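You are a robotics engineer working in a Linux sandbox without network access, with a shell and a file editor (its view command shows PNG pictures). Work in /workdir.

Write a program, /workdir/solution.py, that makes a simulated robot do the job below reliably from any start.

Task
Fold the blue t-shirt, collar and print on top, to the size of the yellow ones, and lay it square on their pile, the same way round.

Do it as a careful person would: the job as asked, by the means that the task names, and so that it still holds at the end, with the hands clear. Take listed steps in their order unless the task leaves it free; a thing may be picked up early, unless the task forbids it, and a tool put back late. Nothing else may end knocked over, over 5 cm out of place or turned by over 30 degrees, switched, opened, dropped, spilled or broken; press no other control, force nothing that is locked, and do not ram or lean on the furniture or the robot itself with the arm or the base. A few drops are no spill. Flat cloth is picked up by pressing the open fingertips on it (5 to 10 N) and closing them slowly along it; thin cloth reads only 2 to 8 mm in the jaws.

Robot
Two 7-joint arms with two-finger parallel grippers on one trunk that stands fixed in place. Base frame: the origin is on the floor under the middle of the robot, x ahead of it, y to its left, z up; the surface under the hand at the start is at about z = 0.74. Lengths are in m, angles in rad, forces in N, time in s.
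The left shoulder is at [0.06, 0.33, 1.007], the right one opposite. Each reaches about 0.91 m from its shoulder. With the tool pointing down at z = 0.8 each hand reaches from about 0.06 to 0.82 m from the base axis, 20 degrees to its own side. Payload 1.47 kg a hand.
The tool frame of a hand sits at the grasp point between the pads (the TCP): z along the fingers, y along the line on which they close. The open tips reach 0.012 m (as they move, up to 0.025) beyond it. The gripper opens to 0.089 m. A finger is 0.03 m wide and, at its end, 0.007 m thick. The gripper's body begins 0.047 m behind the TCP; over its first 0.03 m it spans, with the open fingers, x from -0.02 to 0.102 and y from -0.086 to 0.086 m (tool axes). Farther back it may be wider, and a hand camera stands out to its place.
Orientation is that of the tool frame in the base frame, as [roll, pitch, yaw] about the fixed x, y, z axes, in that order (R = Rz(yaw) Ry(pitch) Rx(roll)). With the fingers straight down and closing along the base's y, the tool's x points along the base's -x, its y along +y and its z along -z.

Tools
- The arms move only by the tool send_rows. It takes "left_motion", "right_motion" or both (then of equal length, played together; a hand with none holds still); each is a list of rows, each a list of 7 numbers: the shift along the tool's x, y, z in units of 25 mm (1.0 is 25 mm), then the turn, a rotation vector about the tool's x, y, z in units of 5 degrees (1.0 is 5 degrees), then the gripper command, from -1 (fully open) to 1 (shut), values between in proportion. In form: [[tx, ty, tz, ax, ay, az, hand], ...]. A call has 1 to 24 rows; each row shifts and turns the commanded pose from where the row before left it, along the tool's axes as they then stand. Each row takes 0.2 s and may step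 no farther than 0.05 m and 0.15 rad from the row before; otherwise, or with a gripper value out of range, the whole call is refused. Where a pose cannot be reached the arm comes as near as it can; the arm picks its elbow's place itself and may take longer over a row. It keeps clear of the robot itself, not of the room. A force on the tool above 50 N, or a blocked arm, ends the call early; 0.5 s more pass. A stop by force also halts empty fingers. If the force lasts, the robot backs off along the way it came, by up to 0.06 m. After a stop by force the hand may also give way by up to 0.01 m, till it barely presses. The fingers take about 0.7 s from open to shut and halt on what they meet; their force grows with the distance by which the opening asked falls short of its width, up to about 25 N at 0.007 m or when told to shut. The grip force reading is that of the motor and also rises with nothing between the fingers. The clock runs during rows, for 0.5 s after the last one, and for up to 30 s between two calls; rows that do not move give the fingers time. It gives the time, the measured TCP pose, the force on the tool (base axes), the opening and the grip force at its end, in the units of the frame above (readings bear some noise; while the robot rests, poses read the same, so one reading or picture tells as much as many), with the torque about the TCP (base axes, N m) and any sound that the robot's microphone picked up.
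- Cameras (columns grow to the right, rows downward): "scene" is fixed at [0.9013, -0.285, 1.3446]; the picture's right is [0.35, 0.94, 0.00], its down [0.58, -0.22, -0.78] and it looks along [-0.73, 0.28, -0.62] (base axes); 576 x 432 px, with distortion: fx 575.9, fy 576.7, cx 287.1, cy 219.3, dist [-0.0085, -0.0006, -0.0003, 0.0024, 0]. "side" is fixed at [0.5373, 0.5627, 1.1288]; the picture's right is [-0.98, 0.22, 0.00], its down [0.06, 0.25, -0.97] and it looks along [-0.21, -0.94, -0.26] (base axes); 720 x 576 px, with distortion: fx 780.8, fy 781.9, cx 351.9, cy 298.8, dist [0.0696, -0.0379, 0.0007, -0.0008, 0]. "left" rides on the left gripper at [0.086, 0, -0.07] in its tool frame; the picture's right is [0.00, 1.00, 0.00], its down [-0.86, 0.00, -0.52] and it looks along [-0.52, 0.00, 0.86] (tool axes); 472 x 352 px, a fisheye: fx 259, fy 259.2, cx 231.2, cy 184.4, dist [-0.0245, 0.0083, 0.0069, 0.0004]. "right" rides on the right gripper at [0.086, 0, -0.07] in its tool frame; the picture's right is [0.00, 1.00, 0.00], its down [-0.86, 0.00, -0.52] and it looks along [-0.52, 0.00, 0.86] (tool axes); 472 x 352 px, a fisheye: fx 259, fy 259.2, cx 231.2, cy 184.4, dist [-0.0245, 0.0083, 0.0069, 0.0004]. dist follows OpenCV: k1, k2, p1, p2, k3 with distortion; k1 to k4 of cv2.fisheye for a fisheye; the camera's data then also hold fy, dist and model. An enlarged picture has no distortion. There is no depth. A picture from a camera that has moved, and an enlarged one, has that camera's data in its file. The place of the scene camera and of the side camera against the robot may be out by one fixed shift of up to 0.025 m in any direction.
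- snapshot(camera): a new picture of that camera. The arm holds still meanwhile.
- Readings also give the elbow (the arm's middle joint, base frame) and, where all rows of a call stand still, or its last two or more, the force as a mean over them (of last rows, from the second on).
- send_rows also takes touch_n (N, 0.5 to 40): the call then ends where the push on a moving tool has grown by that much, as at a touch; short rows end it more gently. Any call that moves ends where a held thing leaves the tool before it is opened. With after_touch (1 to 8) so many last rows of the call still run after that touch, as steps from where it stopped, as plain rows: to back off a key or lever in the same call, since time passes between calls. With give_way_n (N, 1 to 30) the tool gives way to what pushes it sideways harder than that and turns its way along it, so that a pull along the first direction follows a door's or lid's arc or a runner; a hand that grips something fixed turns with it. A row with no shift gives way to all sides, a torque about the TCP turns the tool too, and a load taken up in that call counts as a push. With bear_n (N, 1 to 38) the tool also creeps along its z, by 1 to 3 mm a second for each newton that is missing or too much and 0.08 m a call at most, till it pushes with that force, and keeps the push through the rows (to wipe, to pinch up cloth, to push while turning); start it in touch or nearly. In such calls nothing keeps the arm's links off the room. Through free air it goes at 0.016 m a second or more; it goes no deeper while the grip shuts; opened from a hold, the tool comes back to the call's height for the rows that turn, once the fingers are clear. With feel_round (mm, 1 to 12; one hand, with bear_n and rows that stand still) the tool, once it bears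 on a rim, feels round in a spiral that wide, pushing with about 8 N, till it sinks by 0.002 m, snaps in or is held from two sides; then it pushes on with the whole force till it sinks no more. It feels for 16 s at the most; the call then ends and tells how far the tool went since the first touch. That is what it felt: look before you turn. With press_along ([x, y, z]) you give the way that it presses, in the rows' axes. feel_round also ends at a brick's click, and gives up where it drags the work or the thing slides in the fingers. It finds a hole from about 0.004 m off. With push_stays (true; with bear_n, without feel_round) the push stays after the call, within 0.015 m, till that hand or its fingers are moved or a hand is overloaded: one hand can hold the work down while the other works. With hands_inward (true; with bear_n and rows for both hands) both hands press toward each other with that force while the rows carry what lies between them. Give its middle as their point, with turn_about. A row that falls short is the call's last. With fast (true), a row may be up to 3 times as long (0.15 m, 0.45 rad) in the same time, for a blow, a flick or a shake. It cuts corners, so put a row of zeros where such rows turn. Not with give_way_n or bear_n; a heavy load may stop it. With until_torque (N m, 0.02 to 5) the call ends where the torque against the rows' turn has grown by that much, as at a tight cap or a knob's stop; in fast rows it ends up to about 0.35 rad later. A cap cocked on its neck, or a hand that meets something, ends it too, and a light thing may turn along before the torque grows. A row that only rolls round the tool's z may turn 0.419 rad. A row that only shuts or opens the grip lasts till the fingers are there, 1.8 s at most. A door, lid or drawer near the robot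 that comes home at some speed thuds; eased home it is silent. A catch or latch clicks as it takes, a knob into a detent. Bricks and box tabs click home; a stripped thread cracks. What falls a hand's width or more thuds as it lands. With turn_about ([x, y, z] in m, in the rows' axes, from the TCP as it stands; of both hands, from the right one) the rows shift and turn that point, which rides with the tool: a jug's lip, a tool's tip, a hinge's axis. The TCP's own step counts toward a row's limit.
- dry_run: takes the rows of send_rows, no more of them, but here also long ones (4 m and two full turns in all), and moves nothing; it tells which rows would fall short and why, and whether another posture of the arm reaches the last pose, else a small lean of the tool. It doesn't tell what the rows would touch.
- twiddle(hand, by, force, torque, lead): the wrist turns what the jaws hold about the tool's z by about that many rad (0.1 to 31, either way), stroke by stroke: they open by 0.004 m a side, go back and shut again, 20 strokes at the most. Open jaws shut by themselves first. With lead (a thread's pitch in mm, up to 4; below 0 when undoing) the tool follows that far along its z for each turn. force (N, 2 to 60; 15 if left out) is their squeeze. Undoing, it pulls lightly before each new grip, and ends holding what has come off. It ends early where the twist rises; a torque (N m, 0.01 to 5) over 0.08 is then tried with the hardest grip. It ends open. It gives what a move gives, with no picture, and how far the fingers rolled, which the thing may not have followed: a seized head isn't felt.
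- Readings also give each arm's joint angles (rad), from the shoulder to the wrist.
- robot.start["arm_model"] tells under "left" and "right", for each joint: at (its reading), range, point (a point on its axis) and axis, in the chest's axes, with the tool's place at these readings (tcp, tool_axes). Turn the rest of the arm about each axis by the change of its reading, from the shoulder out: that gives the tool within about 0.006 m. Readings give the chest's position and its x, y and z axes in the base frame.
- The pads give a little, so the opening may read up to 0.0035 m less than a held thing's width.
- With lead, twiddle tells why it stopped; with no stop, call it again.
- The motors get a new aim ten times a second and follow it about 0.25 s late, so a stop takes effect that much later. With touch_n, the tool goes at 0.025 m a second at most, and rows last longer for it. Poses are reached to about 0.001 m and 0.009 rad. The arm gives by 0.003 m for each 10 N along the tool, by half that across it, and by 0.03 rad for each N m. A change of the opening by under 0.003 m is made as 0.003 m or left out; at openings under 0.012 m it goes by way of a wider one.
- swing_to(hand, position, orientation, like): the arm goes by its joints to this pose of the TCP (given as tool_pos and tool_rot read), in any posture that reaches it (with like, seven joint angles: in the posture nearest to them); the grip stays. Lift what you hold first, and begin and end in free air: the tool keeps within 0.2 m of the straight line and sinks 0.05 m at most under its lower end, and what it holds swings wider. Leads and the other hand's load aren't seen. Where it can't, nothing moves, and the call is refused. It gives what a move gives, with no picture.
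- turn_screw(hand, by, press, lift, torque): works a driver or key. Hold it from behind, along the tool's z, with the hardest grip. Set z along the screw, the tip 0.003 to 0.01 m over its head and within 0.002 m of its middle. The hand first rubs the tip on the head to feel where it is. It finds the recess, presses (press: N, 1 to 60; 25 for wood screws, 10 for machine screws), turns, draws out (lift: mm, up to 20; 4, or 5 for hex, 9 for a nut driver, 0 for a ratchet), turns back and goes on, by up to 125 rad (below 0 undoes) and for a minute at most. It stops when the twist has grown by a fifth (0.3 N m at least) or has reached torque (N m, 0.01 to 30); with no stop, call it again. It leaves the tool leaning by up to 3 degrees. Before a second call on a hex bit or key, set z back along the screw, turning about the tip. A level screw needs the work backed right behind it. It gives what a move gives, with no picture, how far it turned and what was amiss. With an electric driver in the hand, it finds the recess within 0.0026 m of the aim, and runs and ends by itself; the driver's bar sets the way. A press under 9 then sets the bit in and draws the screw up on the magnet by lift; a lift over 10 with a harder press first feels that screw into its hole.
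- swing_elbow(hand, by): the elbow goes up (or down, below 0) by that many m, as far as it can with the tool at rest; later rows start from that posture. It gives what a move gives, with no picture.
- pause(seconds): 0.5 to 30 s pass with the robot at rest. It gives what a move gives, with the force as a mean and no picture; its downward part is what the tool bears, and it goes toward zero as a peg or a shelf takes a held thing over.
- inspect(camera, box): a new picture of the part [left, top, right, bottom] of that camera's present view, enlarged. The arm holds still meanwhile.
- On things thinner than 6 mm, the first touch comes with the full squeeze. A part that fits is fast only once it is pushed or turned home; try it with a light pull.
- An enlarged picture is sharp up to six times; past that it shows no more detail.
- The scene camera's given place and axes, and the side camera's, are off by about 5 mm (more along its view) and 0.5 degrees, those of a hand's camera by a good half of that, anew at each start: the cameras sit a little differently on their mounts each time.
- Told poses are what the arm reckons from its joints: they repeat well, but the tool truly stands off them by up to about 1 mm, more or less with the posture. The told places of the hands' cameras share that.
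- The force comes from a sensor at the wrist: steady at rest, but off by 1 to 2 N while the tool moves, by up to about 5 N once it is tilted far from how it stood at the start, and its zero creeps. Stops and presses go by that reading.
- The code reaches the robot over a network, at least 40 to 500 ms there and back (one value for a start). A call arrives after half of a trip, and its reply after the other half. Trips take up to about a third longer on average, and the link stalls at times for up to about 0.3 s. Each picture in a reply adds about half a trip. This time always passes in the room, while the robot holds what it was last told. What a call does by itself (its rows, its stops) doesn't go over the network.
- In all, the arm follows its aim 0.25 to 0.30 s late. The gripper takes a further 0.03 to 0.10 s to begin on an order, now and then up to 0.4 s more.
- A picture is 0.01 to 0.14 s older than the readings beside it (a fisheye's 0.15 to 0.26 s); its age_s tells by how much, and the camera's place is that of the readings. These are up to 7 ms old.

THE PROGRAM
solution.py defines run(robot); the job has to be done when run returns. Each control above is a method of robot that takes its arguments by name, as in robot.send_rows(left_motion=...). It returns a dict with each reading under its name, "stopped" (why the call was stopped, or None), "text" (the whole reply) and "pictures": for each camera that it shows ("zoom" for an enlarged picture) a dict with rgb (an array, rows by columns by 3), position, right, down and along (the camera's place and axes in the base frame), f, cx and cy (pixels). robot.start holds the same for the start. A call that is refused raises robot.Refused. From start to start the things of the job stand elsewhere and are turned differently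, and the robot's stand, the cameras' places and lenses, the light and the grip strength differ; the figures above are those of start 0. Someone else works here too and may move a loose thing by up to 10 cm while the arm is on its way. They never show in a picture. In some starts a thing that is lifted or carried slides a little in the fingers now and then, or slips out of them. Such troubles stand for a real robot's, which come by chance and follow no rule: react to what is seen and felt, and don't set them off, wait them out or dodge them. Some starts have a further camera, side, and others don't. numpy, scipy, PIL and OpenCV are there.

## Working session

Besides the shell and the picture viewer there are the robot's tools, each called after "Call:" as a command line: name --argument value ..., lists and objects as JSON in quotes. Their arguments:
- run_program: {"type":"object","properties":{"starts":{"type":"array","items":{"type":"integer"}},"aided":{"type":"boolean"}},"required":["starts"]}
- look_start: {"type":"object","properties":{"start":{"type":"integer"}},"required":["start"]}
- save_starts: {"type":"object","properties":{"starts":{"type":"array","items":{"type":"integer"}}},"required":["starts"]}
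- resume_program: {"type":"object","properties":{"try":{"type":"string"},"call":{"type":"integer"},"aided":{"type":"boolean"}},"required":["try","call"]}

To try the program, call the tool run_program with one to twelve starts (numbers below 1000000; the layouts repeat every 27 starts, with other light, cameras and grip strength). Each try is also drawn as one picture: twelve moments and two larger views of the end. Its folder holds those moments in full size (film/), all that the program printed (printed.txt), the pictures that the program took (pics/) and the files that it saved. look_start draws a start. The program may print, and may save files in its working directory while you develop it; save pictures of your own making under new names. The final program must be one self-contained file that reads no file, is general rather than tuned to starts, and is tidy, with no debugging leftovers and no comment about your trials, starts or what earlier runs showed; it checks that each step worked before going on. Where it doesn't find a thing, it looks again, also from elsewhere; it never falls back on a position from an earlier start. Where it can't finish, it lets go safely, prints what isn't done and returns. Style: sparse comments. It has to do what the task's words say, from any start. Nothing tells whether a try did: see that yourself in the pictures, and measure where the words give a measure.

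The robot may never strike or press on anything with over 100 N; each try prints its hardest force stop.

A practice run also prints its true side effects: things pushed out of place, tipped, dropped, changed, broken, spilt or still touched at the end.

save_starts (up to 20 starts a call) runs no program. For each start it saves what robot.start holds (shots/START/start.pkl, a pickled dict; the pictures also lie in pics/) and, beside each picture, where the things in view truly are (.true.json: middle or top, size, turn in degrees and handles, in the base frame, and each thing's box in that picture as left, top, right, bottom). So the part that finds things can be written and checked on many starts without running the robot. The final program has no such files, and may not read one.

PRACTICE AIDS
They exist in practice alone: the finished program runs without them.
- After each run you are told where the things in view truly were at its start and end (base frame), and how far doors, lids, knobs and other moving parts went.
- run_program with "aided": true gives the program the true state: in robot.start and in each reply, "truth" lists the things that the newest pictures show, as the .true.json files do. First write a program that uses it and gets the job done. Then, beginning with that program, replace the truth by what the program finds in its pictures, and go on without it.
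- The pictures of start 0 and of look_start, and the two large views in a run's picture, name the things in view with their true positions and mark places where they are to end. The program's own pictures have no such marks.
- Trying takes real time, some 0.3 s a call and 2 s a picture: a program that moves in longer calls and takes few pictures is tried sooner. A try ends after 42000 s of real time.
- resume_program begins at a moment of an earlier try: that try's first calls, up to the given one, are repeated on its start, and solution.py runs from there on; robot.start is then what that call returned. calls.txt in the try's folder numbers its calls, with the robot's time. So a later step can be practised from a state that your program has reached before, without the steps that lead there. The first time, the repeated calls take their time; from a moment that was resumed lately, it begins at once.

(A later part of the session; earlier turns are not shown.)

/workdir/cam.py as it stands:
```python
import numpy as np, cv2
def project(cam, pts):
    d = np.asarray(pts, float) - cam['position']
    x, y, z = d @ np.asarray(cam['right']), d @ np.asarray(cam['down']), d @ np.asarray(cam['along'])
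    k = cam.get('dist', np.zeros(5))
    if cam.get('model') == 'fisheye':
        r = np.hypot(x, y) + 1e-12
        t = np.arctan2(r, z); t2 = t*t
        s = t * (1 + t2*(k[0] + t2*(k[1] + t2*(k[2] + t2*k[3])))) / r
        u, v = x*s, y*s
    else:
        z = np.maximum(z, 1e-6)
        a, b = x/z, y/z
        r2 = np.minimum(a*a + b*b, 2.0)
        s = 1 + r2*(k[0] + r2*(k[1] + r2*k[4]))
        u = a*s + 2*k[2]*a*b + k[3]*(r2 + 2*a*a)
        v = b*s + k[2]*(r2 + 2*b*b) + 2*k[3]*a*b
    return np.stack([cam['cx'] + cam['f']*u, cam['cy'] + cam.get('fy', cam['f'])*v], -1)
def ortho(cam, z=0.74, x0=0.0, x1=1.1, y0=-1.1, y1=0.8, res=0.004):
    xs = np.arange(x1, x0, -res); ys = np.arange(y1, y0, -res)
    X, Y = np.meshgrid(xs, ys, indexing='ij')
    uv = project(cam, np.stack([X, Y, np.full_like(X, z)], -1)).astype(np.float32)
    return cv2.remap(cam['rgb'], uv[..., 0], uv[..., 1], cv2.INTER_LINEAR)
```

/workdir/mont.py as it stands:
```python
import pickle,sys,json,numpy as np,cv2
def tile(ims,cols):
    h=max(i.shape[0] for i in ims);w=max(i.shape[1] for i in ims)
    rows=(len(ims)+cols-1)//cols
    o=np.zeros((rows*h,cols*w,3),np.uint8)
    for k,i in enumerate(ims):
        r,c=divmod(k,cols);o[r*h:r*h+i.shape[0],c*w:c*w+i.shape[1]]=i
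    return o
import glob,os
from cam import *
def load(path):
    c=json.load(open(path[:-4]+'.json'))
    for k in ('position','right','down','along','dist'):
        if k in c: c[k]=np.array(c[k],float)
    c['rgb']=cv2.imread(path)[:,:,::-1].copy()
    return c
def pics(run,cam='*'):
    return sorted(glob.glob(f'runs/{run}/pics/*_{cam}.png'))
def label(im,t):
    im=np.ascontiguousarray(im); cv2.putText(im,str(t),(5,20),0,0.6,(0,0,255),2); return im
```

View /workdir/v/a.png

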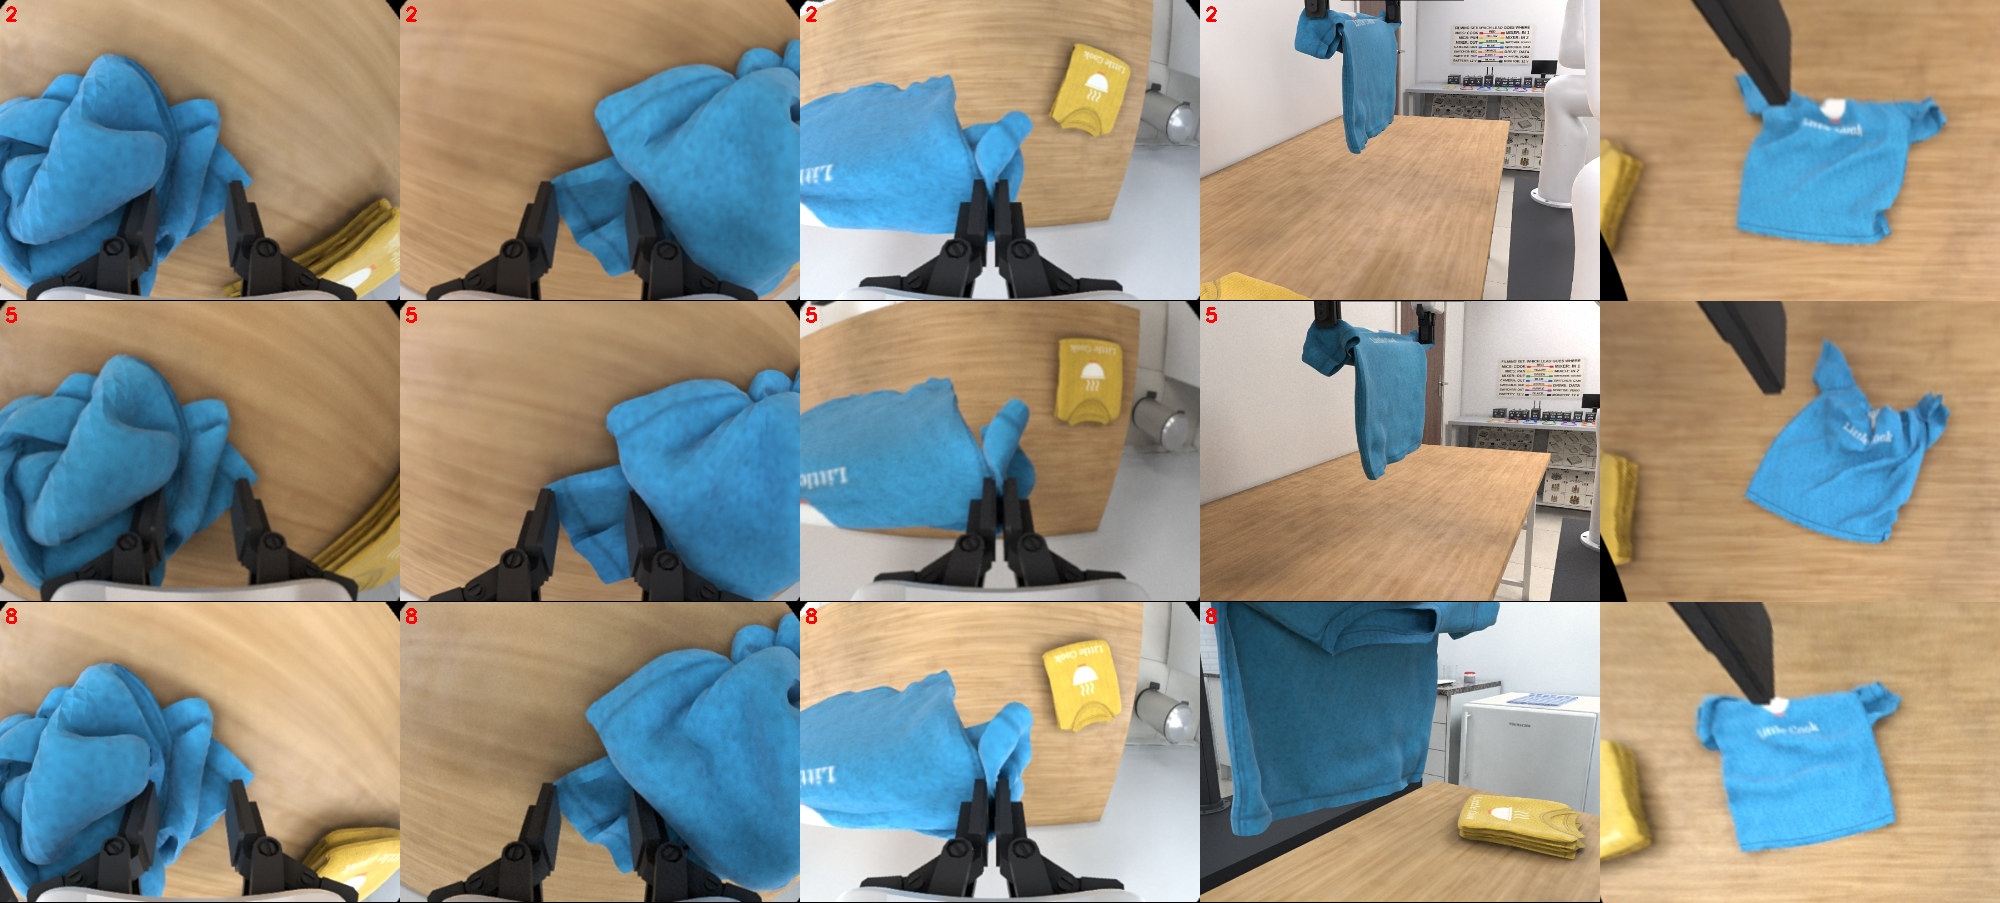

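```bash
cd /workdir
cat > src/base.py <<'E'
import numpy as np
import cv2
from scipy import ndimage
from scipy.spatial.transform import Rotation

HANDS = ('left', 'right')
SIDE = {'left': 1, 'right': -1}
SHOULDER = {h: np.array([0.06, 0.33 * SIDE[h], 1.007]) for h in HANDS}
TIP = 0.025          # shut fingertips beyond the TCP
FULL = 0.089         # widest opening
WRIST_REACH = 0.625  # shoulder to wrist, with a margin
TABLE_Z = 0.74


def unit(v):
    v = np.asarray(v, float)
    return v / (np.linalg.norm(v) + 1e-12)


def heading(angle):
    return np.array([np.cos(angle), np.sin(angle)])


def angle_of(v):
    return float(np.arctan2(v[1], v[0]))


def perp(v):
    return np.array([-v[1], v[0]])


def wrap(angle, period=2 * np.pi):
    return (angle + period / 2) % period - period / 2


def at(xy, height):
    return np.array([xy[0], xy[1], TABLE_Z + height])


def dist(p, q):
    return float(np.linalg.norm(np.asarray(p) - np.asarray(q)))


# ---------------------------------------------------------------- arms

def tool_axes(yaw, lean):
    """Fingers down and turned by yaw, then tipped so that they point toward the level vector lean (rad)."""
    tipped = Rotation.from_rotvec([lean[1], -lean[0], 0.0]) * Rotation.from_rotvec([0.0, 0.0, yaw])
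    return tipped.as_matrix() @ np.diag([-1.0, 1.0, -1.0])


def azimuth(hand, p):
    return angle_of(np.asarray(p)[:2] - SHOULDER[hand][:2])


def wrist_span(hand, tip, lean):
    z = tool_axes(0.0, lean)[:, 2]
    back = tip - 0.272 * z - SHOULDER[hand]
    along = back @ z
    return float(np.hypot(along, np.linalg.norm(back - along * z) - 0.076))


def lean_to_reach(hand, tip, way=None, most=1.3):
    """The least lean along way (away from the shoulder by default) that brings tip within reach."""
    out = heading(azimuth(hand, tip))
    way = out if way is None else way * np.sign(way @ out)
    angles = np.arange(0.0, most + 1e-6, 0.025)
    spans = np.array([wrist_span(hand, tip, way * a) for a in angles])
    return way * angles[np.argmax(spans <= max(WRIST_REACH, spans.min()))]


class Pose:
    """Where the fingertips are, how the hand is turned and how wide it is open; None keeps or derives a value."""

    def __init__(self, tip=None, yaw=None, lean=None, width=None):
        self.tip, self.yaw, self.lean, self.width = tip, yaw, lean, width

    def after(self, hand, before):
        tip = before.tip if self.tip is None else np.asarray(self.tip, float)
        lean = self.lean
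        if lean is None:
            lean = before.lean if self.tip is None else lean_to_reach(hand, tip)
        return Pose(tip, before.yaw if self.yaw is None else self.yaw, np.asarray(lean, float),
                    before.width if self.width is None else self.width)

    def toward(self, other, t):
        return Pose(*(a + t * (b - a) for a, b in zip(vars(self).values(), vars(other).values())))

    def frame(self):
        axes = tool_axes(self.yaw, self.lean)
        return self.tip - TIP * axes[:, 2], axes


def row_between(a, b):
    (p, r), (q, s) = a.frame(), b.frame()
    turn = Rotation.from_matrix(r.T @ s).as_rotvec()
    return [float(v) for v in (*(r.T @ (q - p) / 0.025), *(turn / np.radians(5)), np.clip(1 - 2 * b.width / FULL, -1, 1))]


class Arms:
    def __init__(self, robot):
        self.robot = robot
        self.last = robot.start
        self.asked = {h: self.opening(h) if self.opening(h) > 0.025 else 0.0 for h in HANDS}

    def call(self, name, **args):
        reply = getattr(self.robot, name)(**args)
        if 'left_tool_pos' in reply:
            self.last = reply
        return reply

    def opening(self, hand):
        return self.last[hand + '_width']

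    def force(self, hand):
        return np.array(self.last[hand + '_contact_force'])

    def pose(self, hand):
        axes = Rotation.from_euler('xyz', self.last[hand + '_tool_rot']).as_matrix()
        z = axes[:, 2]
        tip = np.array(self.last[hand + '_tool_pos']) + TIP * z
        lean = unit(z[:2]) * np.arccos(np.clip(-z[2], -1, 1))
        rest = Rotation.from_rotvec([-lean[1], lean[0], 0.0]).as_matrix() @ axes
        near = azimuth(hand, tip) + SIDE[hand] * (np.pi - 0.3 + self.last[hand + '_joint angles'][6])
        return Pose(tip, near + wrap(angle_of(-rest[:, 0]) - near), lean, self.asked[hand])

    def rows(self, ways, step, turn):
        now = {h: self.pose(h) for h in ways}
        rows = {h: [] for h in ways}
        for goals in zip(*ways.values()):
            goals = {h: g.after(h, now[h]) for h, g in zip(ways, goals)}
            count = 1
            for h, g in goals.items():
                tipping = dist(g.lean, now[h].lean)
                count = max(count, (dist(g.tip, now[h].tip) + TIP * tipping) / step,
                            (np.hypot(g.yaw - now[h].yaw, tipping) + 0.3 * min(abs(g.yaw - now[h].yaw), tipping)) / turn)
            count = int(np.ceil(count))
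            for h, g in goals.items():
                path = [now[h].toward(g, k / count) for k in range(count + 1)]
                rows[h] += [row_between(a, b) for a, b in zip(path, path[1:])]
            now = goals
        return rows

    def send(self, rows, **options):
        for i in range(0, len(next(iter(rows.values()))), 24):
            part = {h: r[i:i + 24] for h, r in rows.items()}
            reply = self.call('send_rows', **{h + '_motion': r for h, r in part.items()}, **options)
            for h, r in part.items():
                self.asked[h] = (1 - r[-1][6]) * FULL / 2
            if reply.get('stopped'):
                break
        return reply

    def move(self, ways, step=0.048, turn=0.14, **options):
        """ways: for each hand an equally long list of poses."""
        return self.send(self.rows(ways, step, turn), **options)

    def dry(self, ways):
        rows = self.rows(ways, 0.3, 0.8)
        return self.call('dry_run', **{h + '_motion': r for h, r in rows.items()})

    def jaws(self, hands, widths, **options):
        return self.send({h: [[0.0] * 6 + [float(1 - 2 * w / FULL)] for w in widths] for h in hands}, **options)
E
cat > src/see.py <<'E'


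# ---------------------------------------------------------------- pictures

def project(cam, points):
    d = np.asarray(points, float) - cam['position']
    x, y, z = (d @ np.asarray(cam[k]) for k in ('right', 'down', 'along'))
    if cam.get('model') == 'fisheye':
        r = np.hypot(x, y) + 1e-12
        t = np.arctan2(r, z)
        scale = t * np.polyval([*cam['dist'][3::-1], 1.0], t * t) / r
    else:
        scale = 1 / np.maximum(z, 1e-6)
    return np.stack([cam['cx'] + cam['f'] * x * scale, cam['cy'] + cam.get('fy', cam['f']) * y * scale], -1)


class Grid:
    """A level raster over the table; rows run along x and columns along y."""

    def __init__(self, low, high, cell):
        self.low, self.cell = np.array(low, float), cell
        self.shape = tuple(int(n) for n in np.ceil((np.array(high) - self.low) / cell))

    def xy(self, index):
        return self.low + np.asarray(index) * self.cell

    def index(self, xy):
        return (np.asarray(xy) - self.low) / self.cell

    def points(self, mask):
        return self.xy(np.argwhere(mask))

    def sample(self, image, xy, order=1):
        index = np.moveaxis(self.index(xy), -1, 0)
        return ndimage.map_coordinates(image.astype(np.float32), index, order=order, mode='constant')

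    def fill(self, polygon):
        mask = np.zeros(self.shape, np.uint8)
        cv2.fillPoly(mask, [np.round(self.index(polygon)[:, ::-1] * 16).astype(np.int32)], 1, shift=4)
        return mask > 0

    def view(self, cam, height, image=None):
        """The picture as seen on the level plane at that height, and where it covers the raster."""
        cells = self.xy(np.moveaxis(np.indices(self.shape), 0, -1))
        uv = project(cam, np.dstack([cells, np.full(self.shape, TABLE_Z + height)])).astype(np.float32)
        image = cam['rgb'] if image is None else image
        inside = (uv >= 1).all(-1) & (uv[..., 0] < image.shape[1] - 2) & (uv[..., 1] < image.shape[0] - 2)
        return cv2.remap(image, uv[..., 0], uv[..., 1], cv2.INTER_LINEAR), inside
E
python3 - <<'E'
exec(open('src/base.py').read()+open('src/see.py').read())
import pickle,json
for s in range(0,40,2):
    st=pickle.load(open(f'shots/{s}/start.pkl','rb'))
    for c in ('left','right'):
        cam=st['pictures'][c]
        T=json.load(open(f'shots/{s}/pics/000_left.true.json'))['things']
        b=np.array(T[0]['centre']);y=np.array(T[1]['centre'])
        pts=[b+[0,0,0.03],y+[0,0.06,0.01],[b[0]+0.1,b[1]-0.22,0.74],[b[0]+0.2,b[1]+0.12,0.74],[0.5,y[1]+0.7,0.3]]
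        hsv=cv2.cvtColor(cv2.blur(cam['rgb'],(5,5)),cv2.COLOR_RGB2HSV)
        o=[]
        for p in pts:
            u,v=np.round(project(cam,p)).astype(int)
            o.append(tuple(int(k) for k in hsv[v,u]) if 0<=u<472 and 0<=v<352 else None)
        print(s,c[0],*o)
E
```

```text
0 l (99, 162, 223) (22, 171, 244) (17, 114, 195) (17, 118, 192) (23, 30, 171)
0 r (99, 171, 122) (21, 171, 142) (15, 131, 115) (15, 77, 20) (17, 132, 124)
2 l (101, 174, 227) (23, 157, 209) (16, 80, 194) (17, 93, 186) (60, 4, 145)
2 r (102, 167, 183) (22, 159, 212) (16, 111, 191) (16, 106, 186) None
4 l (101, 178, 132) (22, 166, 161) (16, 92, 127) (17, 110, 135) (17, 17, 104)
4 r (103, 175, 229) None (13, 100, 163) (15, 104, 171) None
6 l (101, 173, 190) (23, 165, 187) (16, 91, 159) (17, 104, 157) (30, 7, 141)
6 r (101, 171, 194) (23, 156, 220) (17, 100, 189) (17, 100, 194) (22, 122, 215)
8 l (101, 172, 245) (23, 156, 242) (17, 83, 211) (17, 94, 203) (50, 4, 176)
8 r (101, 173, 227) (24, 146, 237) (17, 96, 194) (18, 91, 196) (17, 74, 206)
10 l (102, 175, 226) (23, 151, 238) (16, 94, 190) (16, 100, 192) (110, 4, 192)
10 r (102, 179, 224) (23, 143, 241) (16, 92, 188) (15, 35, 44) (14, 66, 223)
12 l (101, 176, 235) (23, 156, 253) (16, 72, 226) (18, 94, 209) (75, 5, 189)
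12 r (103, 182, 165) (26, 140, 217) (20, 75, 183) (90, 5, 47) (27, 89, 228)
14 l (100, 167, 236) (24, 153, 231) (17, 91, 212) (17, 109, 194) (34, 11, 157)
14 r (101, 166, 220) (23, 153, 236) (17, 109, 204) (16, 108, 193) None
16 l (100, 160, 229) (22, 158, 251) (15, 114, 197) (16, 119, 206) (19, 29, 182)
16 r (101, 172, 207) (23, 148, 227) (17, 107, 179) (19, 49, 42) None
18 l (101, 169, 236) (22, 155, 232) (15, 91, 198) (15, 97, 194) (165, 3, 161)
18 r (102, 179, 216) (23, 134, 219) (17, 90, 168) (16, 80, 169) None
20 l (102, 182, 189) (90, 9, 29) (18, 96, 157) (17, 94, 165) (90, 8, 130)
20 r (102, 171, 142) (22, 149, 211) (16, 109, 164) (90, 7, 36) None
22 l (101, 179, 214) (24, 154, 197) (18, 76, 181) (18, 104, 160) (86, 12, 145)
22 r (102, 169, 140) None (17, 102, 203) (16, 102, 198) None
24 l (100, 168, 197) (23, 165, 221) (17, 108, 175) (17, 113, 172) (34, 12, 171)
24 r (101, 176, 148) (23, 157, 197) (17, 111, 147) (17, 40, 45) None
26 l (100, 170, 253) (30, 129, 255) (17, 101, 220) (17, 101, 233) (43, 9, 207)
26 r (20, 28, 54) (24, 133, 244) (18, 105, 185) (21, 37, 48) (17, 80, 217)
28 l (100, 152, 166) (23, 159, 220) (18, 104, 181) (18, 108, 180) (33, 18, 155)
28 r (100, 177, 195) (24, 141, 214) (18, 106, 164) (20, 22, 35) None
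30 l (101, 174, 239) (23, 158, 233) (15, 92, 188) (17, 101, 197) (75, 3, 161)
30 r (102, 174, 157) None (17, 100, 133) (16, 97, 145) None
32 l (99, 161, 160) (21, 179, 201) (15, 113, 171) (16, 125, 167) (18, 42, 151)
32 r (101, 167, 148) None (18, 107, 176) (15, 58, 44) None
34 l (101, 172, 178) (22, 166, 214) (16, 108, 185) (16, 116, 161) (18, 21, 119)
34 r (100, 171, 186) (22, 162, 225) (17, 113, 187) (16, 113, 169) (16, 107, 186)
36 l (100, 165, 196) (21, 168, 239) (14, 107, 205) (15, 116, 194) (12, 30, 169)
36 r (102, 172, 163) (21, 142, 221) (16, 106, 185) (5, 23, 66) (15, 88, 188)
38 l (101, 174, 204) (23, 163, 208) (17, 92, 172) (18, 103, 168) (60, 6, 157)
38 r (101, 168, 138) None (17, 112, 137) (17, 105, 134) None
```

```bash
cd /workdir; cat >> src/see.py <<'E'


def hand_cover(cam, tool, width):
    """Pixels of a hand camera's picture that its own fingers and palm may hide."""
    position, axes = tool
    y = width / 2
    cover = np.zeros(cam['rgb'].shape[:2], np.uint8)
    boxes = [((-0.03, 0.03), (-0.09, 0.09), (-0.069, -0.055))]
    for s in (-1, 1):
        boxes.append(((-0.02, 0.02), (s * (y - 0.004), s * (y + 0.018)), (-0.04, 0.030 - 0.15 * width)))
        boxes.append(((-0.02, 0.02), (s * (y - 0.004), s * (y + 0.045)), (-0.06, -0.012)))
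    for box in boxes:
        corners = np.stack(np.meshgrid(*box), -1).reshape(-1, 3) @ axes.T + position
        uv = np.clip(project(cam, corners), -5000, 5000).astype(np.int32)
        cv2.fillConvexPoly(cover, cv2.convexHull(uv), 1)
    return cover > 0


def shares(rgb):
    rgb = rgb.astype(np.float32)
    return np.moveaxis(rgb / (rgb.sum(-1, keepdims=True) + 12), -1, 0)


def is_blue(rgb):
    r, g, b = shares(rgb)
    return (b - r > 0.12) & (g > r)


def is_warm(rgb):
    r, g, b = shares(rgb)
    return (r - b > 0.075) & (g > b)


def biggest(mask):
    labels, count = ndimage.label(mask)
    return labels == 1 + np.argmax(np.bincount(labels.ravel())[1:]) if count else mask
E
cat > src/dev.py <<'E'


import time, pickle, traceback
_T = [time.time()]
_LOG = open('log.txt', 'w')
def say(*a):
    print(*a, file=_LOG, flush=True)
def shirt(r):
    t = [t for t in r.get('truth') or [] if 'blue' in t['name']]
    return t[0] if t else None
class Logged:
    def __init__(self, robot):
        self.r, self.start, self.n = robot, robot.start, 0
        self.Refused = robot.Refused
    def __getattr__(self, name):
        def f(**kw):
            r = getattr(self.r, name)(**kw)
            self.n += 1
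            _T.append(time.time())
            g = lambda k: ' '.join('%.3f' % v for v in np.atleast_1d(r[k]))
            if 'left_tool_pos' in r:
                extra = [l for l in r['text'].split('\n') if not l.startswith(('clock', 'left_', 'right_', 'chest', 'left joints', 'right joints'))]
                n = max([len(v) for k, v in kw.items() if k.endswith('_motion')] + [0])
                say('%3d %s[%d] t=%.1f real=%.0f L %s w%.4f F%s | R %s w%.4f F%s %s' % (self.n, name[:5], n, r['clock'], _T[-1] - _T[-2], g('left_tool_pos'), r['left_width'], r['left_contact_force'], g('right_tool_pos'), r['right_width'], r['right_contact_force'], extra or ''))
            elif name == 'dry_run':
                say('%3d dry' % self.n, r['text'][:400])
            return r
        return f
E
cat > src/e3.py <<'E'

LAY = {1:(0.587,-0.058),2:(0.501,0.045),5:(0.529,-0.01),6:(0.46,-0.067),8:(0.483,-0.006),9:(0.617,-0.005),14:(0.494,-0.03),22:(0.437,0.064),23:(0.533,0.027),24:(0.631,-0.028),25:(0.604,-0.038),21:(0.528,0.14)}
D = np.radians

def survey(a, xy, tag):
    """right camera above xy"""
    up = {h: [Pose(a.pose(h).tip + [0, 0, max(0, 0.93 - a.pose(h).tip[2])])] for h in HANDS}
    up['left'].append(Pose([0.33, 0.42, 1.15], D(180), None, FULL))
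    out = heading(azimuth('right', xy))
    up['right'].append(Pose([*(np.array(xy) - 0.05 * np.array([1, 0])), 1.16], D(-180), (0.3, 0), FULL))
    a.move(up)
    r = a.call('snapshot', camera='right')
    cam = r['pictures']['right']
    m = biggest(is_blue(cam['rgb']))
    v, u = np.nonzero(m)
    cams = [cam]
    u0, u1, v0, v1 = max(u.min() - 8, 0), min(u.max() + 8, 471), max(v.min() - 8, 0), min(v.max() + 8, 351)
    um, vm = (u0 + u1) // 2, (v0 + v1) // 2
    for box in ([u0, v0, um + 8, vm + 8], [um - 8, v0, u1, vm + 8], [u0, vm - 8, um + 8, v1], [um - 8, vm - 8, u1, v1]):
        cams.append(a.call('inspect', camera='right', box=[int(k) for k in box])['pictures']['zoom'])
    t = shirt(r)
    say('SURVEY', tag, t)
    pickle.dump(dict(cams=cams, truth=r.get('truth'), tool=a.pose('right').frame()), open('sv_%s.pkl' % tag, 'wb'))
    return t

def pick_yaw(h, xy, closing, prefer):
    """yaw with that closing direction whose camera side is nearest to prefer"""
    ys = [closing - np.pi / 2 + k * np.pi for k in range(-4, 5)]
    ys = [y for y in ys if D(15) < SIDE[h] * (y - azimuth(h, xy)) < D(315)]
    return min(ys, key=lambda y: abs(wrap(y + np.pi - prefer)))

def pinch(a, G, width=0.04, press=7, height=0.004):
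    """G: hand -> (xy, yaw)"""
    lean = {h: lean_to_reach(h, at(G[h][0], 0.0), heading(G[h][1]), 0.7) for h in G}
    a.move({h: [Pose(at(G[h][0], 0.2), G[h][1], lean[h] , width), Pose(at(G[h][0], height + 0.004 + 0.015 * np.sin(np.linalg.norm(lean[h]))), None, lean[h])] for h in G})
    a.jaws(list(G), [width, width, width, width * 0.66, width * 0.33, 0], bear_n=press)

def stretch(a, most=0.62):
    p = {h: a.pose(h).tip for h in HANDS}
    mid, u = (p['left'] + p['right']) / 2, unit(p['left'] - p['right'])
    n = min(most, dist(p['left'], p['right']) + 0.2)
    a.move({h: [Pose(mid + SIDE[h] * u * n / 2)] for h in HANDS}, step=0.005, touch_n=3.5)
    return dist(a.pose('left').tip, a.pose('right').tip) - 0.006

def release(a, hands, width=0.04):
    a.move({h: [Pose(a.pose(h).tip + [0, 0, 0.002], None, a.pose(h).lean, width * 0.6), Pose(a.pose(h).tip + [0, 0, 0.004], None, a.pose(h).lean, width), Pose(a.pose(h).tip + [0, 0, 0.012], None, a.pose(h).lean, width), Pose(a.pose(h).tip + [0, 0, 0.15], None, a.pose(h).lean)] for h in hands})

def arc(p, q, rise, end=0.02, n=6):
    return [at(p + (q - p) * (1 - np.cos(t)) / 2, 0.004 + rise * np.sin(t) + end * t / np.pi) for t in np.arange(1, n + 1) / n * np.pi]

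def run(robot):
    try:
        body(Logged(robot))
    except Exception:
        say(traceback.format_exc()); print(traceback.format_exc()[-300:])

def body(robot):
    a = Arms(robot)
    tr = shirt(robot.start)
    c = np.array(tr['centre'])[:2]
    k = int(np.argmin([dist(c, v) for v in LAY.values()]))
    say('variant', k)
    survey(a, c, '0heap')
    oc = np.array(tr['own_corners'])[2:, :2]
    oc = oc[np.argsort(-oc[:, 1])]
    th = angle_of(oc[0] - oc[1]) - np.pi / 2
    G = {}
    for h, p in zip(HANDS, oc):
        d = unit(c - p)
        if k % 2 == 0:
            G[h] = (p + 0.010 * d, pick_yaw(h, p, angle_of(d) + np.pi / 2, angle_of(-d)))
        else:
            G[h] = (p + 0.006 * d, pick_yaw(h, p, angle_of(d), 0.0))
    say(G)
    pinch(a, G, 0.04 if k % 2 == 0 else 0.03)
    yc = -0.13
    yaw = {h: G[h][1] - th for h in HANDS}
    a.move({h: [Pose(at(G[h][0], 0.08)), Pose([0.55, yc + SIDE[h] * 0.15, 1.0], yaw[h]), Pose([0.62, yc + SIDE[h] * 0.18, 1.2])] for h in HANDS})
    w = stretch(a)
    say('span', w)
    for cam in ('left', 'side'): a.call('snapshot', camera=cam)
    x1 = 0.36
    a.move({h: [Pose([x, yc + SIDE[h] * w / 2, z]) for x, z in ((x1 + 0.44, 1.17), (x1 + 0.05, 0.78), (x1, 0.752))] for h in HANDS}, step=0.04)
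    release(a, HANDS)
    t = survey(a, (0.55, yc), '1lay')
    oc = np.array(t['own_corners'])[:, :2]
    hem = oc[:2][np.argmax(oc[:2, 1])]; hem2 = oc[:2][np.argmin(oc[:2, 1])]
    cuff = oc[2:][np.argmax(oc[2:, 1])]
    u = unit(np.array(t['neck'][:2]) - (hem + hem2) / 2)
    v = unit(hem - hem2)
    P = {'left': hem + 0.02 * u - 0.02 * v, 'right': cuff - 0.025 * u - 0.015 * v}
    G = {'left': (P['left'], pick_yaw('left', P['left'], angle_of(v), 0.0)), 'right': (P['right'], pick_yaw('right', P['right'], angle_of(v), np.pi))}
    # closing along v, which ends along x
    turn = wrap(np.pi - angle_of(v))
    G = {'left': (P['left'], D(90) - turn), 'right': (P['right'], D(-90) - turn)}
    G['right'] = (P['right'], D(-90) - turn)
    say(G, turn)
    pinch(a, G)
    yc = -0.08
    d = dist(P['left'], P['right'])
    dz = {'left': -0.045, 'right': 0.045}
    yaw = {'left': D(90), 'right': D(-90)}
    m = (P['left'] + P['right']) / 2
    e = (P['left'] - P['right']) / 2 * 0.9
    R = lambda t, e: heading(angle_of(e) + t) * np.linalg.norm(e)
    tt = wrap(np.pi / 2 - angle_of(e))
    a.move({h: [Pose(at(m + SIDE[h] * e, 0.2)), Pose(at(m * 0.5 + np.array([0.3, yc / 2]) + SIDE[h] * R(tt / 2, e), 0.4 + dz[h] / 2), (G[h][1] + yaw[h]) / 2), Pose(at(np.array([0.66, yc]) + SIDE[h] * R(tt, e), 0.48 + dz[h]), yaw[h])] for h in HANDS})
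    w = stretch(a)
    say('span', w)
    for cam in ('left', 'side'): a.call('snapshot', camera=cam)
    w = np.sqrt(w * w - 0.09 ** 2)
    x1 = 0.35
    a.move({h: [Pose([x1 + 0.47, yc + SIDE[h] * w / 2, 1.195 + dz[h]]), Pose([x1 + 0.12, yc + SIDE[h] * w / 2, 0.83 + dz[h]]), Pose([x1 - dz[h], yc + SIDE[h] * w / 2, 0.752])] for h in HANDS}, step=0.04)
    release(a, HANDS)
    t = survey(a, (0.55, yc), '2side')
    for name, s in (('3near', -1), ('4far', 1)):
        oc = np.array(t['own_corners'])[:, :2]
        if s < 0:
            o = oc[:2].mean(0)
            u = unit(np.array(t['neck'][:2]) - o)
            v = perp(u) * np.sign(perp(u)[0])
        hem = oc[:2][np.argmax(s * oc[:2] @ v)]
        cuff = oc[2:][np.argmax(s * oc[2:] @ v)]
        P = {'left': hem + 0.02 * u - 0.012 * s * v, 'right': cuff - 0.035 * u - 0.015 * s * v}
        line = 0.089
        Q = {h: p - 2 * ((p - o) @ v - s * line) * v for h, p in P.items()}
        G = {h: (P[h], pick_yaw(h, P[h], angle_of(v), SIDE[h] * np.pi / 2 * (1 if s < 0 else -1))) for h in HANDS}
        say(G, Q)
        for hs in ([HANDS] if k % 4 < 2 else [('right',), ('left',)]):
            pinch(a, {h: G[h] for h in hs}, 0.035)
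            a.move({h: [Pose(p) for p in arc(P[h], Q[h], 0.33 * dist(P[h], Q[h]), 0.012)] for h in hs}, step=0.03)
            release(a, hs, 0.035)
        t = survey(a, (0.55, yc), name)
    oc = np.array(t['own_corners'])[:, :2]
    o = oc[:2].mean(0)
    L = dist(t['neck'][:2], o)
    u = unit(np.array(t['neck'][:2]) - o)
    v = perp(u) * np.sign(perp(u)[0])
    if k % 3 == 0:
        P = {'left': o + 0.012 * u}
        G = {'left': (P['left'], pick_yaw('left', P['left'], angle_of(u), 0))}
    else:
        P = {'left': o + 0.012 * u + 0.065 * v, 'right': o + 0.012 * u - 0.065 * v}
        G = {'left': (P['left'], pick_yaw('left', P['left'], angle_of(u), 0)), 'right': (P['right'], pick_yaw('right', P['right'], angle_of(u), np.pi))}
    pinch(a, G, 0.035, height=0.008)
    run_ = L - 0.06
    a.move({h: [Pose(p) for p in arc(P[h], P[h] + u * run_, 0.36 * run_, 0.025, 8)] for h in P}, step=0.035)
    release(a, list(P), 0.035)
    survey(a, o + u * 0.3, '5half')
E
cat src/base.py src/see.py src/dev.py src/e3.py > solution.py; cat > fake.py <<'E'
import pickle,json,sys,numpy as np,os
from scipy.spatial.transform import Rotation as Ro
class Fake:
    class Refused(Exception): pass
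    def __init__(s,n):
        s.start=pickle.load(open(f'/workdir/shots/{n}/start.pkl','rb'))
        s.start['truth']=json.load(open(f'/workdir/shots/{n}/pics/000_left.true.json'))['things']
        s.st=dict(s.start)
    def send_rows(s,**k):
        st=s.st=dict(s.st)
        for h in('left','right'):
            rows=k.get(h+'_motion')
            if not rows: continue
            assert len(rows)<=24
            p=np.array(st[h+'_tool_pos']);R=Ro.from_euler('xyz',st[h+'_tool_rot']).as_matrix();q=list(st[h+'_joint angles'])
            for r in rows:
                r=np.array(r);m=3 if k.get('fast') else 1
                assert np.linalg.norm(r[:3])*.025<=0.05*m and np.linalg.norm(r[3:6])*np.radians(5)<=0.15*m and abs(r[6])<=1,(r,)
                p=p+R@r[:3]*.025;R=R@Ro.from_rotvec(r[3:6]*np.radians(5)).as_matrix();q[6]+=r[5]*np.radians(5)*(-1 if h=='left' else 1)
            st[h+'_tool_pos']=list(p);st[h+'_tool_rot']=list(Ro.from_matrix(R).as_euler('xyz'));st[h+'_joint angles']=q
            st[h+'_width']=max(0.004,(1-r[6])*0.089/2)
        st['clock']+=0.5+0.2*len(k.get('left_motion') or k.get('right_motion'))
        return st
    def pause(s,**k): return s.st
    def dry_run(s,**k): return dict(text='')
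    def snapshot(s,camera): return dict(pictures=s.start['pictures'],truth=s.start['truth'])
    def inspect(s,camera,box): return dict(pictures={'zoom':s.start['pictures'][camera]},truth=s.start['truth'])
if __name__=='__main__':
    os.makedirs('/tmp/f',exist_ok=True);os.chdir('/tmp/f')
    g={};exec(open('/workdir/solution.py').read(),g);g['run'](Fake(int(sys.argv[1])))
E
python3 fake.py 2; python3 fake.py 5; tail -5 /tmp/f/log.txt | cut -c1-200
```

```text
 69 send_[6] t=111.4 real=0 L 0.518 0.054 0.777 w0.0040 F[0.0, 0.0, 0.0] | R 0.478 -0.070 0.777 w0.0040 F[0.0, 0.0, 0.0] 
 70 send_[8] t=113.5 real=0 L 0.583 0.033 0.794 w0.0040 F[0.0, 0.0, 0.0] | R 0.543 -0.091 0.794 w0.0040 F[0.0, 0.0, 0.0] 
 71 send_[6] t=115.2 real=0 L 0.583 0.033 0.944 w0.0350 F[0.0, 0.0, 0.0] | R 0.543 -0.091 0.944 w0.0350 F[0.0, 0.0, 0.0] 
 72 send_[12] t=118.1 real=0 L 0.330 0.420 1.175 w0.0890 F[0.0, 0.0, 0.0] | R 0.715 -0.097 1.184 w0.0890 F[0.0, 0.0, 0.0] 
SURVEY 5half {'name': 'blue t-shirt', 'centre': [0.529, -0.01, 0.772], 'corners': [[0.436, 0.054, 0.744], [0.56, -0.133, 0.748], [0.621, -0.067, 0.742], [0.473, 0.098, 0.743]], 'top_z': 0.851, 'own_co
```

Call:
run_program --starts '[1,2,5,6,8,9,14,22,23,24,25,21]' --aided true

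```text
start 1: the program ran to its end; ended at 127 s after 67 calls; force stops 3, the hardest at 75 N; side effects: none; picture: runs/005_start1/film.png
truly, at the start (base frame, m): blue t-shirt middle [0.587, -0.058, 0.772], its own corners (two of the hem, then the upper outer ends) [[0.509, -0.073, 0.741], [0.58, -0.055, 0.741], [0.649, -0.149, 0.741], [0.522, 0.011, 0.741]], the middle of its top edge [0.673, -0.07, 0.745], 21% lying open; folded yellow t-shirt middle [0.61, 0.265, 0.771], turned -80.0 degrees; folded yellow t-shirt middle [0.621, 0.277, 0.75], turned -83.0 degrees
truly, at the end (base frame, m): blue t-shirt middle [0.538, -0.034, 0.753], its own corners (two of the hem, then the upper outer ends) [[0.727, 0.014, 0.742], [0.671, -0.171, 0.746], [0.386, -0.206, 0.745], [0.556, 0.003, 0.764]], the middle of its top edge [0.565, -0.034, 0.746], 48% lying open; folded yellow t-shirt middle [0.61, 0.265, 0.771], turned -80.0 degrees; folded yellow t-shirt middle [0.621, 0.277, 0.75], turned -83.0 degrees

start 2: the program ran to its end; ended at 114 s after 67 calls; force stops 3, the hardest at 59 N; side effects: none; picture: runs/005_start2/film.png
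truly, at the start (base frame, m): blue t-shirt middle [0.501, 0.045, 0.772], its own corners (two of the hem, then the upper outer ends) [[0.422, 0.044, 0.741], [0.495, 0.049, 0.741], [0.546, -0.056, 0.741], [0.45, 0.125, 0.741]], the middle of its top edge [0.584, 0.019, 0.745], 21% lying open; folded yellow t-shirt middle [0.508, 0.323, 0.771], turned -104.0 degrees; folded yellow t-shirt middle [0.517, 0.323, 0.75], turned -106.0 degrees
truly, at the end (base frame, m): blue t-shirt middle [0.422, -0.079, 0.748], its own corners (two of the hem, then the upper outer ends) [[0.587, 0.077, 0.744], [0.591, -0.24, 0.748], [0.381, -0.291, 0.747], [0.393, 0.091, 0.741]], the middle of its top edge [0.438, -0.094, 0.746], 59% lying open

start 5: the program ran to its end; ended at 188 s after 76 calls; force stops 2, the hardest at 58 N; side effects: none; picture: runs/005_start5/film.png
truly, at the start (base frame, m): blue t-shirt middle [0.529, -0.01, 0.772], its own corners (two of the hem, then the upper outer ends) [[0.45, -0.004, 0.741], [0.523, -0.005, 0.741], [0.565, -0.115, 0.741], [0.486, 0.074, 0.741]], the middle of its top edge [0.609, -0.044, 0.745], 20% lying open; folded yellow t-shirt middle [0.476, 0.31, 0.771], turned -88.0 degrees; folded yellow t-shirt middle [0.487, 0.315, 0.75], turned -90.0 degrees
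truly, at the end (base frame, m): blue t-shirt middle [0.435, -0.124, 0.751], its own corners (two of the hem, then the upper outer ends) [[0.458, 0.062, 0.754], [0.569, 0.035, 0.755], [0.442, -0.14, 0.765], [0.302, -0.163, 0.769]], the middle of its top edge [0.428, -0.162, 0.748], 46% lying open; folded yellow t-shirt middle [0.476, 0.31, 0.771], turned -88.0 degrees; folded yellow t-shirt middle [0.487, 0.315, 0.75], turned -90.0 degrees

start 6: the program ran to its end; ended at 145 s after 77 calls; force stops 4, the hardest at 68 N; side effects: none; picture: runs/005_start6/film.png
truly, at the start (base frame, m): blue t-shirt middle [0.46, -0.067, 0.772], its own corners (two of the hem, then the upper outer ends) [[0.383, -0.049, 0.741], [0.455, -0.062, 0.741], [0.481, -0.175, 0.741], [0.429, 0.022, 0.741]], the middle of its top edge [0.535, -0.112, 0.745], 21% lying open; folded yellow t-shirt middle [0.428, 0.229, 0.771], turned -114.0 degrees; folded yellow t-shirt middle [0.437, 0.234, 0.75], turned -117.0 degrees
truly, at the end (base frame, m): blue t-shirt middle [0.43, -0.108, 0.755], its own corners (two of the hem, then the upper outer ends) [[0.601, -0.047, 0.752], [0.602, -0.238, 0.744], [0.372, -0.145, 0.78], [0.414, -0.089, 0.754]], the middle of its top edge [0.449, -0.101, 0.749], 40% lying open

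start 8: the program ran to its end; ended at 149 s after 67 calls; force stops 3, the hardest at 172 N; side effects: pressed on the robot itself with the arm or base; picture: runs/005_start8/film.png
truly, at the start (base frame, m): blue t-shirt middle [0.483, -0.006, 0.772], its own corners (two of the hem, then the upper outer ends) [[0.405, -0.016, 0.741], [0.476, -0.003, 0.741], [0.539, -0.102, 0.741], [0.424, 0.067, 0.741]], the middle of its top edge [0.568, -0.024, 0.745], 20% lying open; folded yellow t-shirt middle [0.496, 0.293, 0.771], turned -72.0 degrees; folded yellow t-shirt middle [0.505, 0.304, 0.75], turned -74.0 degrees
truly, at the end (base frame, m): blue t-shirt middle [0.428, -0.098, 0.748], its own corners (two of the hem, then the upper outer ends) [[0.618, 0.032, 0.746], [0.563, -0.159, 0.755], [0.366, -0.317, 0.747], [0.371, 0.083, 0.763]], the middle of its top edge [0.46, -0.115, 0.746], 54% lying open

start 9: the program ran to its end; ended at 124 s after 67 calls; force stops 2, the hardest at 53 N; side effects: none; picture: runs/005_start9/film.png
truly, at the start (base frame, m): blue t-shirt middle [0.617, -0.005, 0.772], its own corners (two of the hem, then the upper outer ends) [[0.541, 0.019, 0.741], [0.612, 0.001, 0.741], [0.629, -0.115, 0.741], [0.593, 0.086, 0.741]], the middle of its top edge [0.688, -0.056, 0.745], 20% lying open; folded yellow t-shirt middle [0.639, 0.275, 0.771], turned -107.0 degrees; folded yellow t-shirt middle [0.648, 0.277, 0.75], turned -110.0 degrees
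truly, at the end (base frame, m): blue t-shirt middle [0.469, -0.13, 0.752], its own corners (two of the hem, then the upper outer ends) [[0.444, 0.022, 0.75], [0.647, -0.024, 0.745], [0.651, -0.133, 0.744], [0.358, -0.159, 0.759]], the middle of its top edge [0.462, -0.187, 0.759], 44% lying open; folded yellow t-shirt middle [0.639, 0.275, 0.771], turned -107.0 degrees; folded yellow t-shirt middle [0.648, 0.277, 0.75], turned -110.0 degrees

start 14: the program ran to its end; ended at 163 s after 76 calls; force stops 1, the hardest at 213 N; side effects: pressed on the robot itself with the arm or base; picture: runs/005_start14/film.png
truly, at the start (base frame, m): blue t-shirt middle [0.494, -0.03, 0.772], its own corners (two of the hem, then the upper outer ends) [[0.421, -0.061, 0.741], [0.486, -0.029, 0.741], [0.573, -0.106, 0.741], [0.416, 0.024, 0.741]], the middle of its top edge [0.58, -0.023, 0.745], 21% lying open; folded yellow t-shirt middle [0.494, 0.244, 0.771], turned -74.0 degrees; folded yellow t-shirt middle [0.503, 0.256, 0.75], turned -76.0 degrees
truly, at the end (base frame, m): blue t-shirt middle [0.423, -0.111, 0.751], its own corners (two of the hem, then the upper outer ends) [[0.608, 0.02, 0.748], [0.583, -0.259, 0.742], [0.328, -0.305, 0.749], [0.371, -0.077, 0.782]], the middle of its top edge [0.456, -0.093, 0.746], 52% lying open

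start 22: the program ran to its end; ended at 167 s after 77 calls; force stops 2, the hardest at 59 N; side effects: none; picture: runs/005_start22/film.png
truly, at the start (base frame, m): blue t-shirt middle [0.437, 0.064, 0.772], its own corners (two of the hem, then the upper outer ends) [[0.359, 0.048, 0.741], [0.429, 0.066, 0.741], [0.5, -0.026, 0.741], [0.371, 0.132, 0.741]], the middle of its top edge [0.523, 0.054, 0.745], 21% lying open; folded yellow t-shirt middle [0.548, 0.327, 0.771], turned -86.0 degrees; folded yellow t-shirt middle [0.559, 0.333, 0.75], turned -89.0 degrees
truly, at the end (base frame, m): blue t-shirt middle [0.439, -0.116, 0.754], its own corners (two of the hem, then the upper outer ends) [[0.616, -0.077, 0.759], [0.615, -0.228, 0.747], [0.347, -0.165, 0.776], [0.471, -0.08, 0.75]], the middle of its top edge [0.455, -0.104, 0.745], 39% lying open

start 23: the program ran to its end; ended at 130 s after 69 calls; force stops 4, the hardest at 269 N; side effects: pressed on the robot itself with the arm or base; picture: runs/005_start23/film.png
truly, at the start (base frame, m): blue t-shirt middle [0.533, 0.027, 0.772], its own corners (two of the hem, then the upper outer ends) [[0.462, -0.007, 0.741], [0.526, 0.028, 0.741], [0.616, -0.045, 0.741], [0.453, 0.077, 0.741]], the middle of its top edge [0.619, 0.038, 0.745], 21% lying open; folded yellow t-shirt middle [0.496, 0.275, 0.771], turned -64.0 degrees; folded yellow t-shirt middle [0.503, 0.28, 0.75], turned -66.0 degrees
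truly, at the end (base frame, m): blue t-shirt middle [0.43, -0.153, 0.751], its own corners (two of the hem, then the upper outer ends) [[0.604, -0.082, 0.753], [0.601, -0.278, 0.75], [0.365, -0.349, 0.751], [0.394, -0.147, 0.766]], the middle of its top edge [0.458, -0.129, 0.746], 48% lying open

start 24: the program ran to its end; ended at 116 s after 67 calls; force stops 5, the hardest at 67 N; side effects: none; picture: runs/005_start24/film.png
truly, at the start (base frame, m): blue t-shirt middle [0.631, -0.028, 0.772], its own corners (two of the hem, then the upper outer ends) [[0.552, -0.02, 0.741], [0.625, -0.023, 0.741], [0.665, -0.133, 0.741], [0.589, 0.056, 0.741]], the middle of its top edge [0.711, -0.063, 0.745], 20% lying open; folded yellow t-shirt middle [0.467, 0.254, 0.771], turned -88.0 degrees; folded yellow t-shirt middle [0.477, 0.259, 0.75], turned -90.0 degrees
truly, at the end (base frame, m): blue t-shirt middle [0.601, -0.064, 0.76], its own corners (two of the hem, then the upper outer ends) [[0.779, -0.083, 0.749], [0.717, -0.206, 0.742], [0.44, -0.145, 0.746], [0.595, 0.011, 0.754]], the middle of its top edge [0.628, -0.115, 0.751], 34% lying open

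start 25: the program ran to its end; ended at 68 s after 33 calls; force stops 0; side effects: tee on the floor; picture: runs/005_start25/film.png
truly, at the start (base frame, m): blue t-shirt middle [0.604, -0.038, 0.772], its own corners (two of the hem, then the upper outer ends) [[0.525, -0.034, 0.741], [0.598, -0.033, 0.741], [0.642, -0.141, 0.741], [0.558, 0.045, 0.741]], the middle of its top edge [0.685, -0.07, 0.745], 20% lying open; folded yellow t-shirt middle [0.625, 0.233, 0.771], turned -113.0 degrees; folded yellow t-shirt middle [0.634, 0.238, 0.75], turned -116.0 degrees
truly, at the end (base frame, m): blue t-shirt middle [0.474, -0.127, 0.018], its own corners (two of the hem, then the upper outer ends) [[0.427, -0.014, 0.043], [0.496, -0.269, 0.021], [0.471, -0.333, 0.014], [0.492, 0.058, 0.016]], the middle of its top edge [0.414, -0.113, 0.002], 29% lying open
^^
    return umr_minimum(a, axis, None, out, keepdims, initial, where)
ValueError: zero-size array to reduction operation minimum which has no identity

start 21: the program ran to its end; ended at 179 s after 77 calls; force stops 2, the hardest at 65 N; side effects: none; picture: runs/005_start21/film.png
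truly, at the start (base frame, m): blue t-shirt middle [0.528, 0.14, 0.772], its own corners (two of the hem, then the upper outer ends) [[0.452, 0.117, 0.741], [0.52, 0.142, 0.741], [0.599, 0.055, 0.741], [0.457, 0.202, 0.741]], the middle of its top edge [0.615, 0.137, 0.745], 21% lying open; folded yellow t-shirt middle [0.56, 0.383, 0.771], turned -101.0 degrees; folded yellow t-shirt middle [0.57, 0.381, 0.75], turned -103.0 degrees
truly, at the end (base frame, m): blue t-shirt middle [0.442, -0.1, 0.754], its own corners (two of the hem, then the upper outer ends) [[0.528, -0.038, 0.802], [0.487, -0.202, 0.76], [0.386, -0.175, 0.779], [0.468, -0.045, 0.753]], the middle of its top edge [0.459, -0.102, 0.746], 35% lying open
```

```bash
cd /workdir; ls -la --time-style=full-iso runs | cut -c30-; ls runs/005_start5 runs/005_start5/* | head -40
```

```text
6 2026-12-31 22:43:50.806893511 +0000 .
6 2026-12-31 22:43:08.890891743 +0000 ..
6 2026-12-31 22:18:15.010828733 +0000 003_start0
6 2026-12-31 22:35:39.194872775 +0000 004_start2
6 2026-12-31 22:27:55.970853237 +0000 004_start5
6 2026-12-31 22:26:59.298850847 +0000 004_start8
6 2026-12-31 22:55:48.962923801 +0000 005_start1
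6 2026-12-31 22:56:41.474926016 +0000 005_start14
6 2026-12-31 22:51:31.238912931 +0000 005_start2
6 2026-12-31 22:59:13.642932434 +0000 005_start21
6 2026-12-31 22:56:25.962925362 +0000 005_start22
6 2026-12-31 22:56:50.686926405 +0000 005_start23
6 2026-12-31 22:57:39.438928461 +0000 005_start24
6 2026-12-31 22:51:39.822913293 +0000 005_start25
6 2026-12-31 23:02:46.530941414 +0000 005_start5
6 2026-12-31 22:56:59.922926794 +0000 005_start6
6 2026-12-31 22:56:37.430925846 +0000 005_start8
6 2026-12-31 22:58:19.726930160 +0000 005_start9
runs/005_start5/calls.txt
runs/005_start5/film.png
runs/005_start5/log.txt
runs/005_start5/printed.txt
runs/005_start5/solution.py
runs/005_start5/sv_0heap.pkl
runs/005_start5/sv_1lay.pkl
runs/005_start5/sv_2side.pkl
runs/005_start5/sv_3near.pkl
runs/005_start5/sv_4far.pkl
runs/005_start5/sv_5half.pkl

runs/005_start5:
calls.txt
film
film.png
log.txt
pics
printed.txt
solution.py
sv_0heap.pkl
sv_1lay.pkl
sv_2side.pkl
sv_3near.pkl
sv_4far.pkl
sv_5half.pkl

runs/005_start5/film:
00_0s.png
01_14s.png
02_28s.png
03_50s.png
04_65s.png
05_79s.png
06_93s.png
07_109s.png
08_125s.png
09_151s.png
10_170s.png
11_188s.png
```

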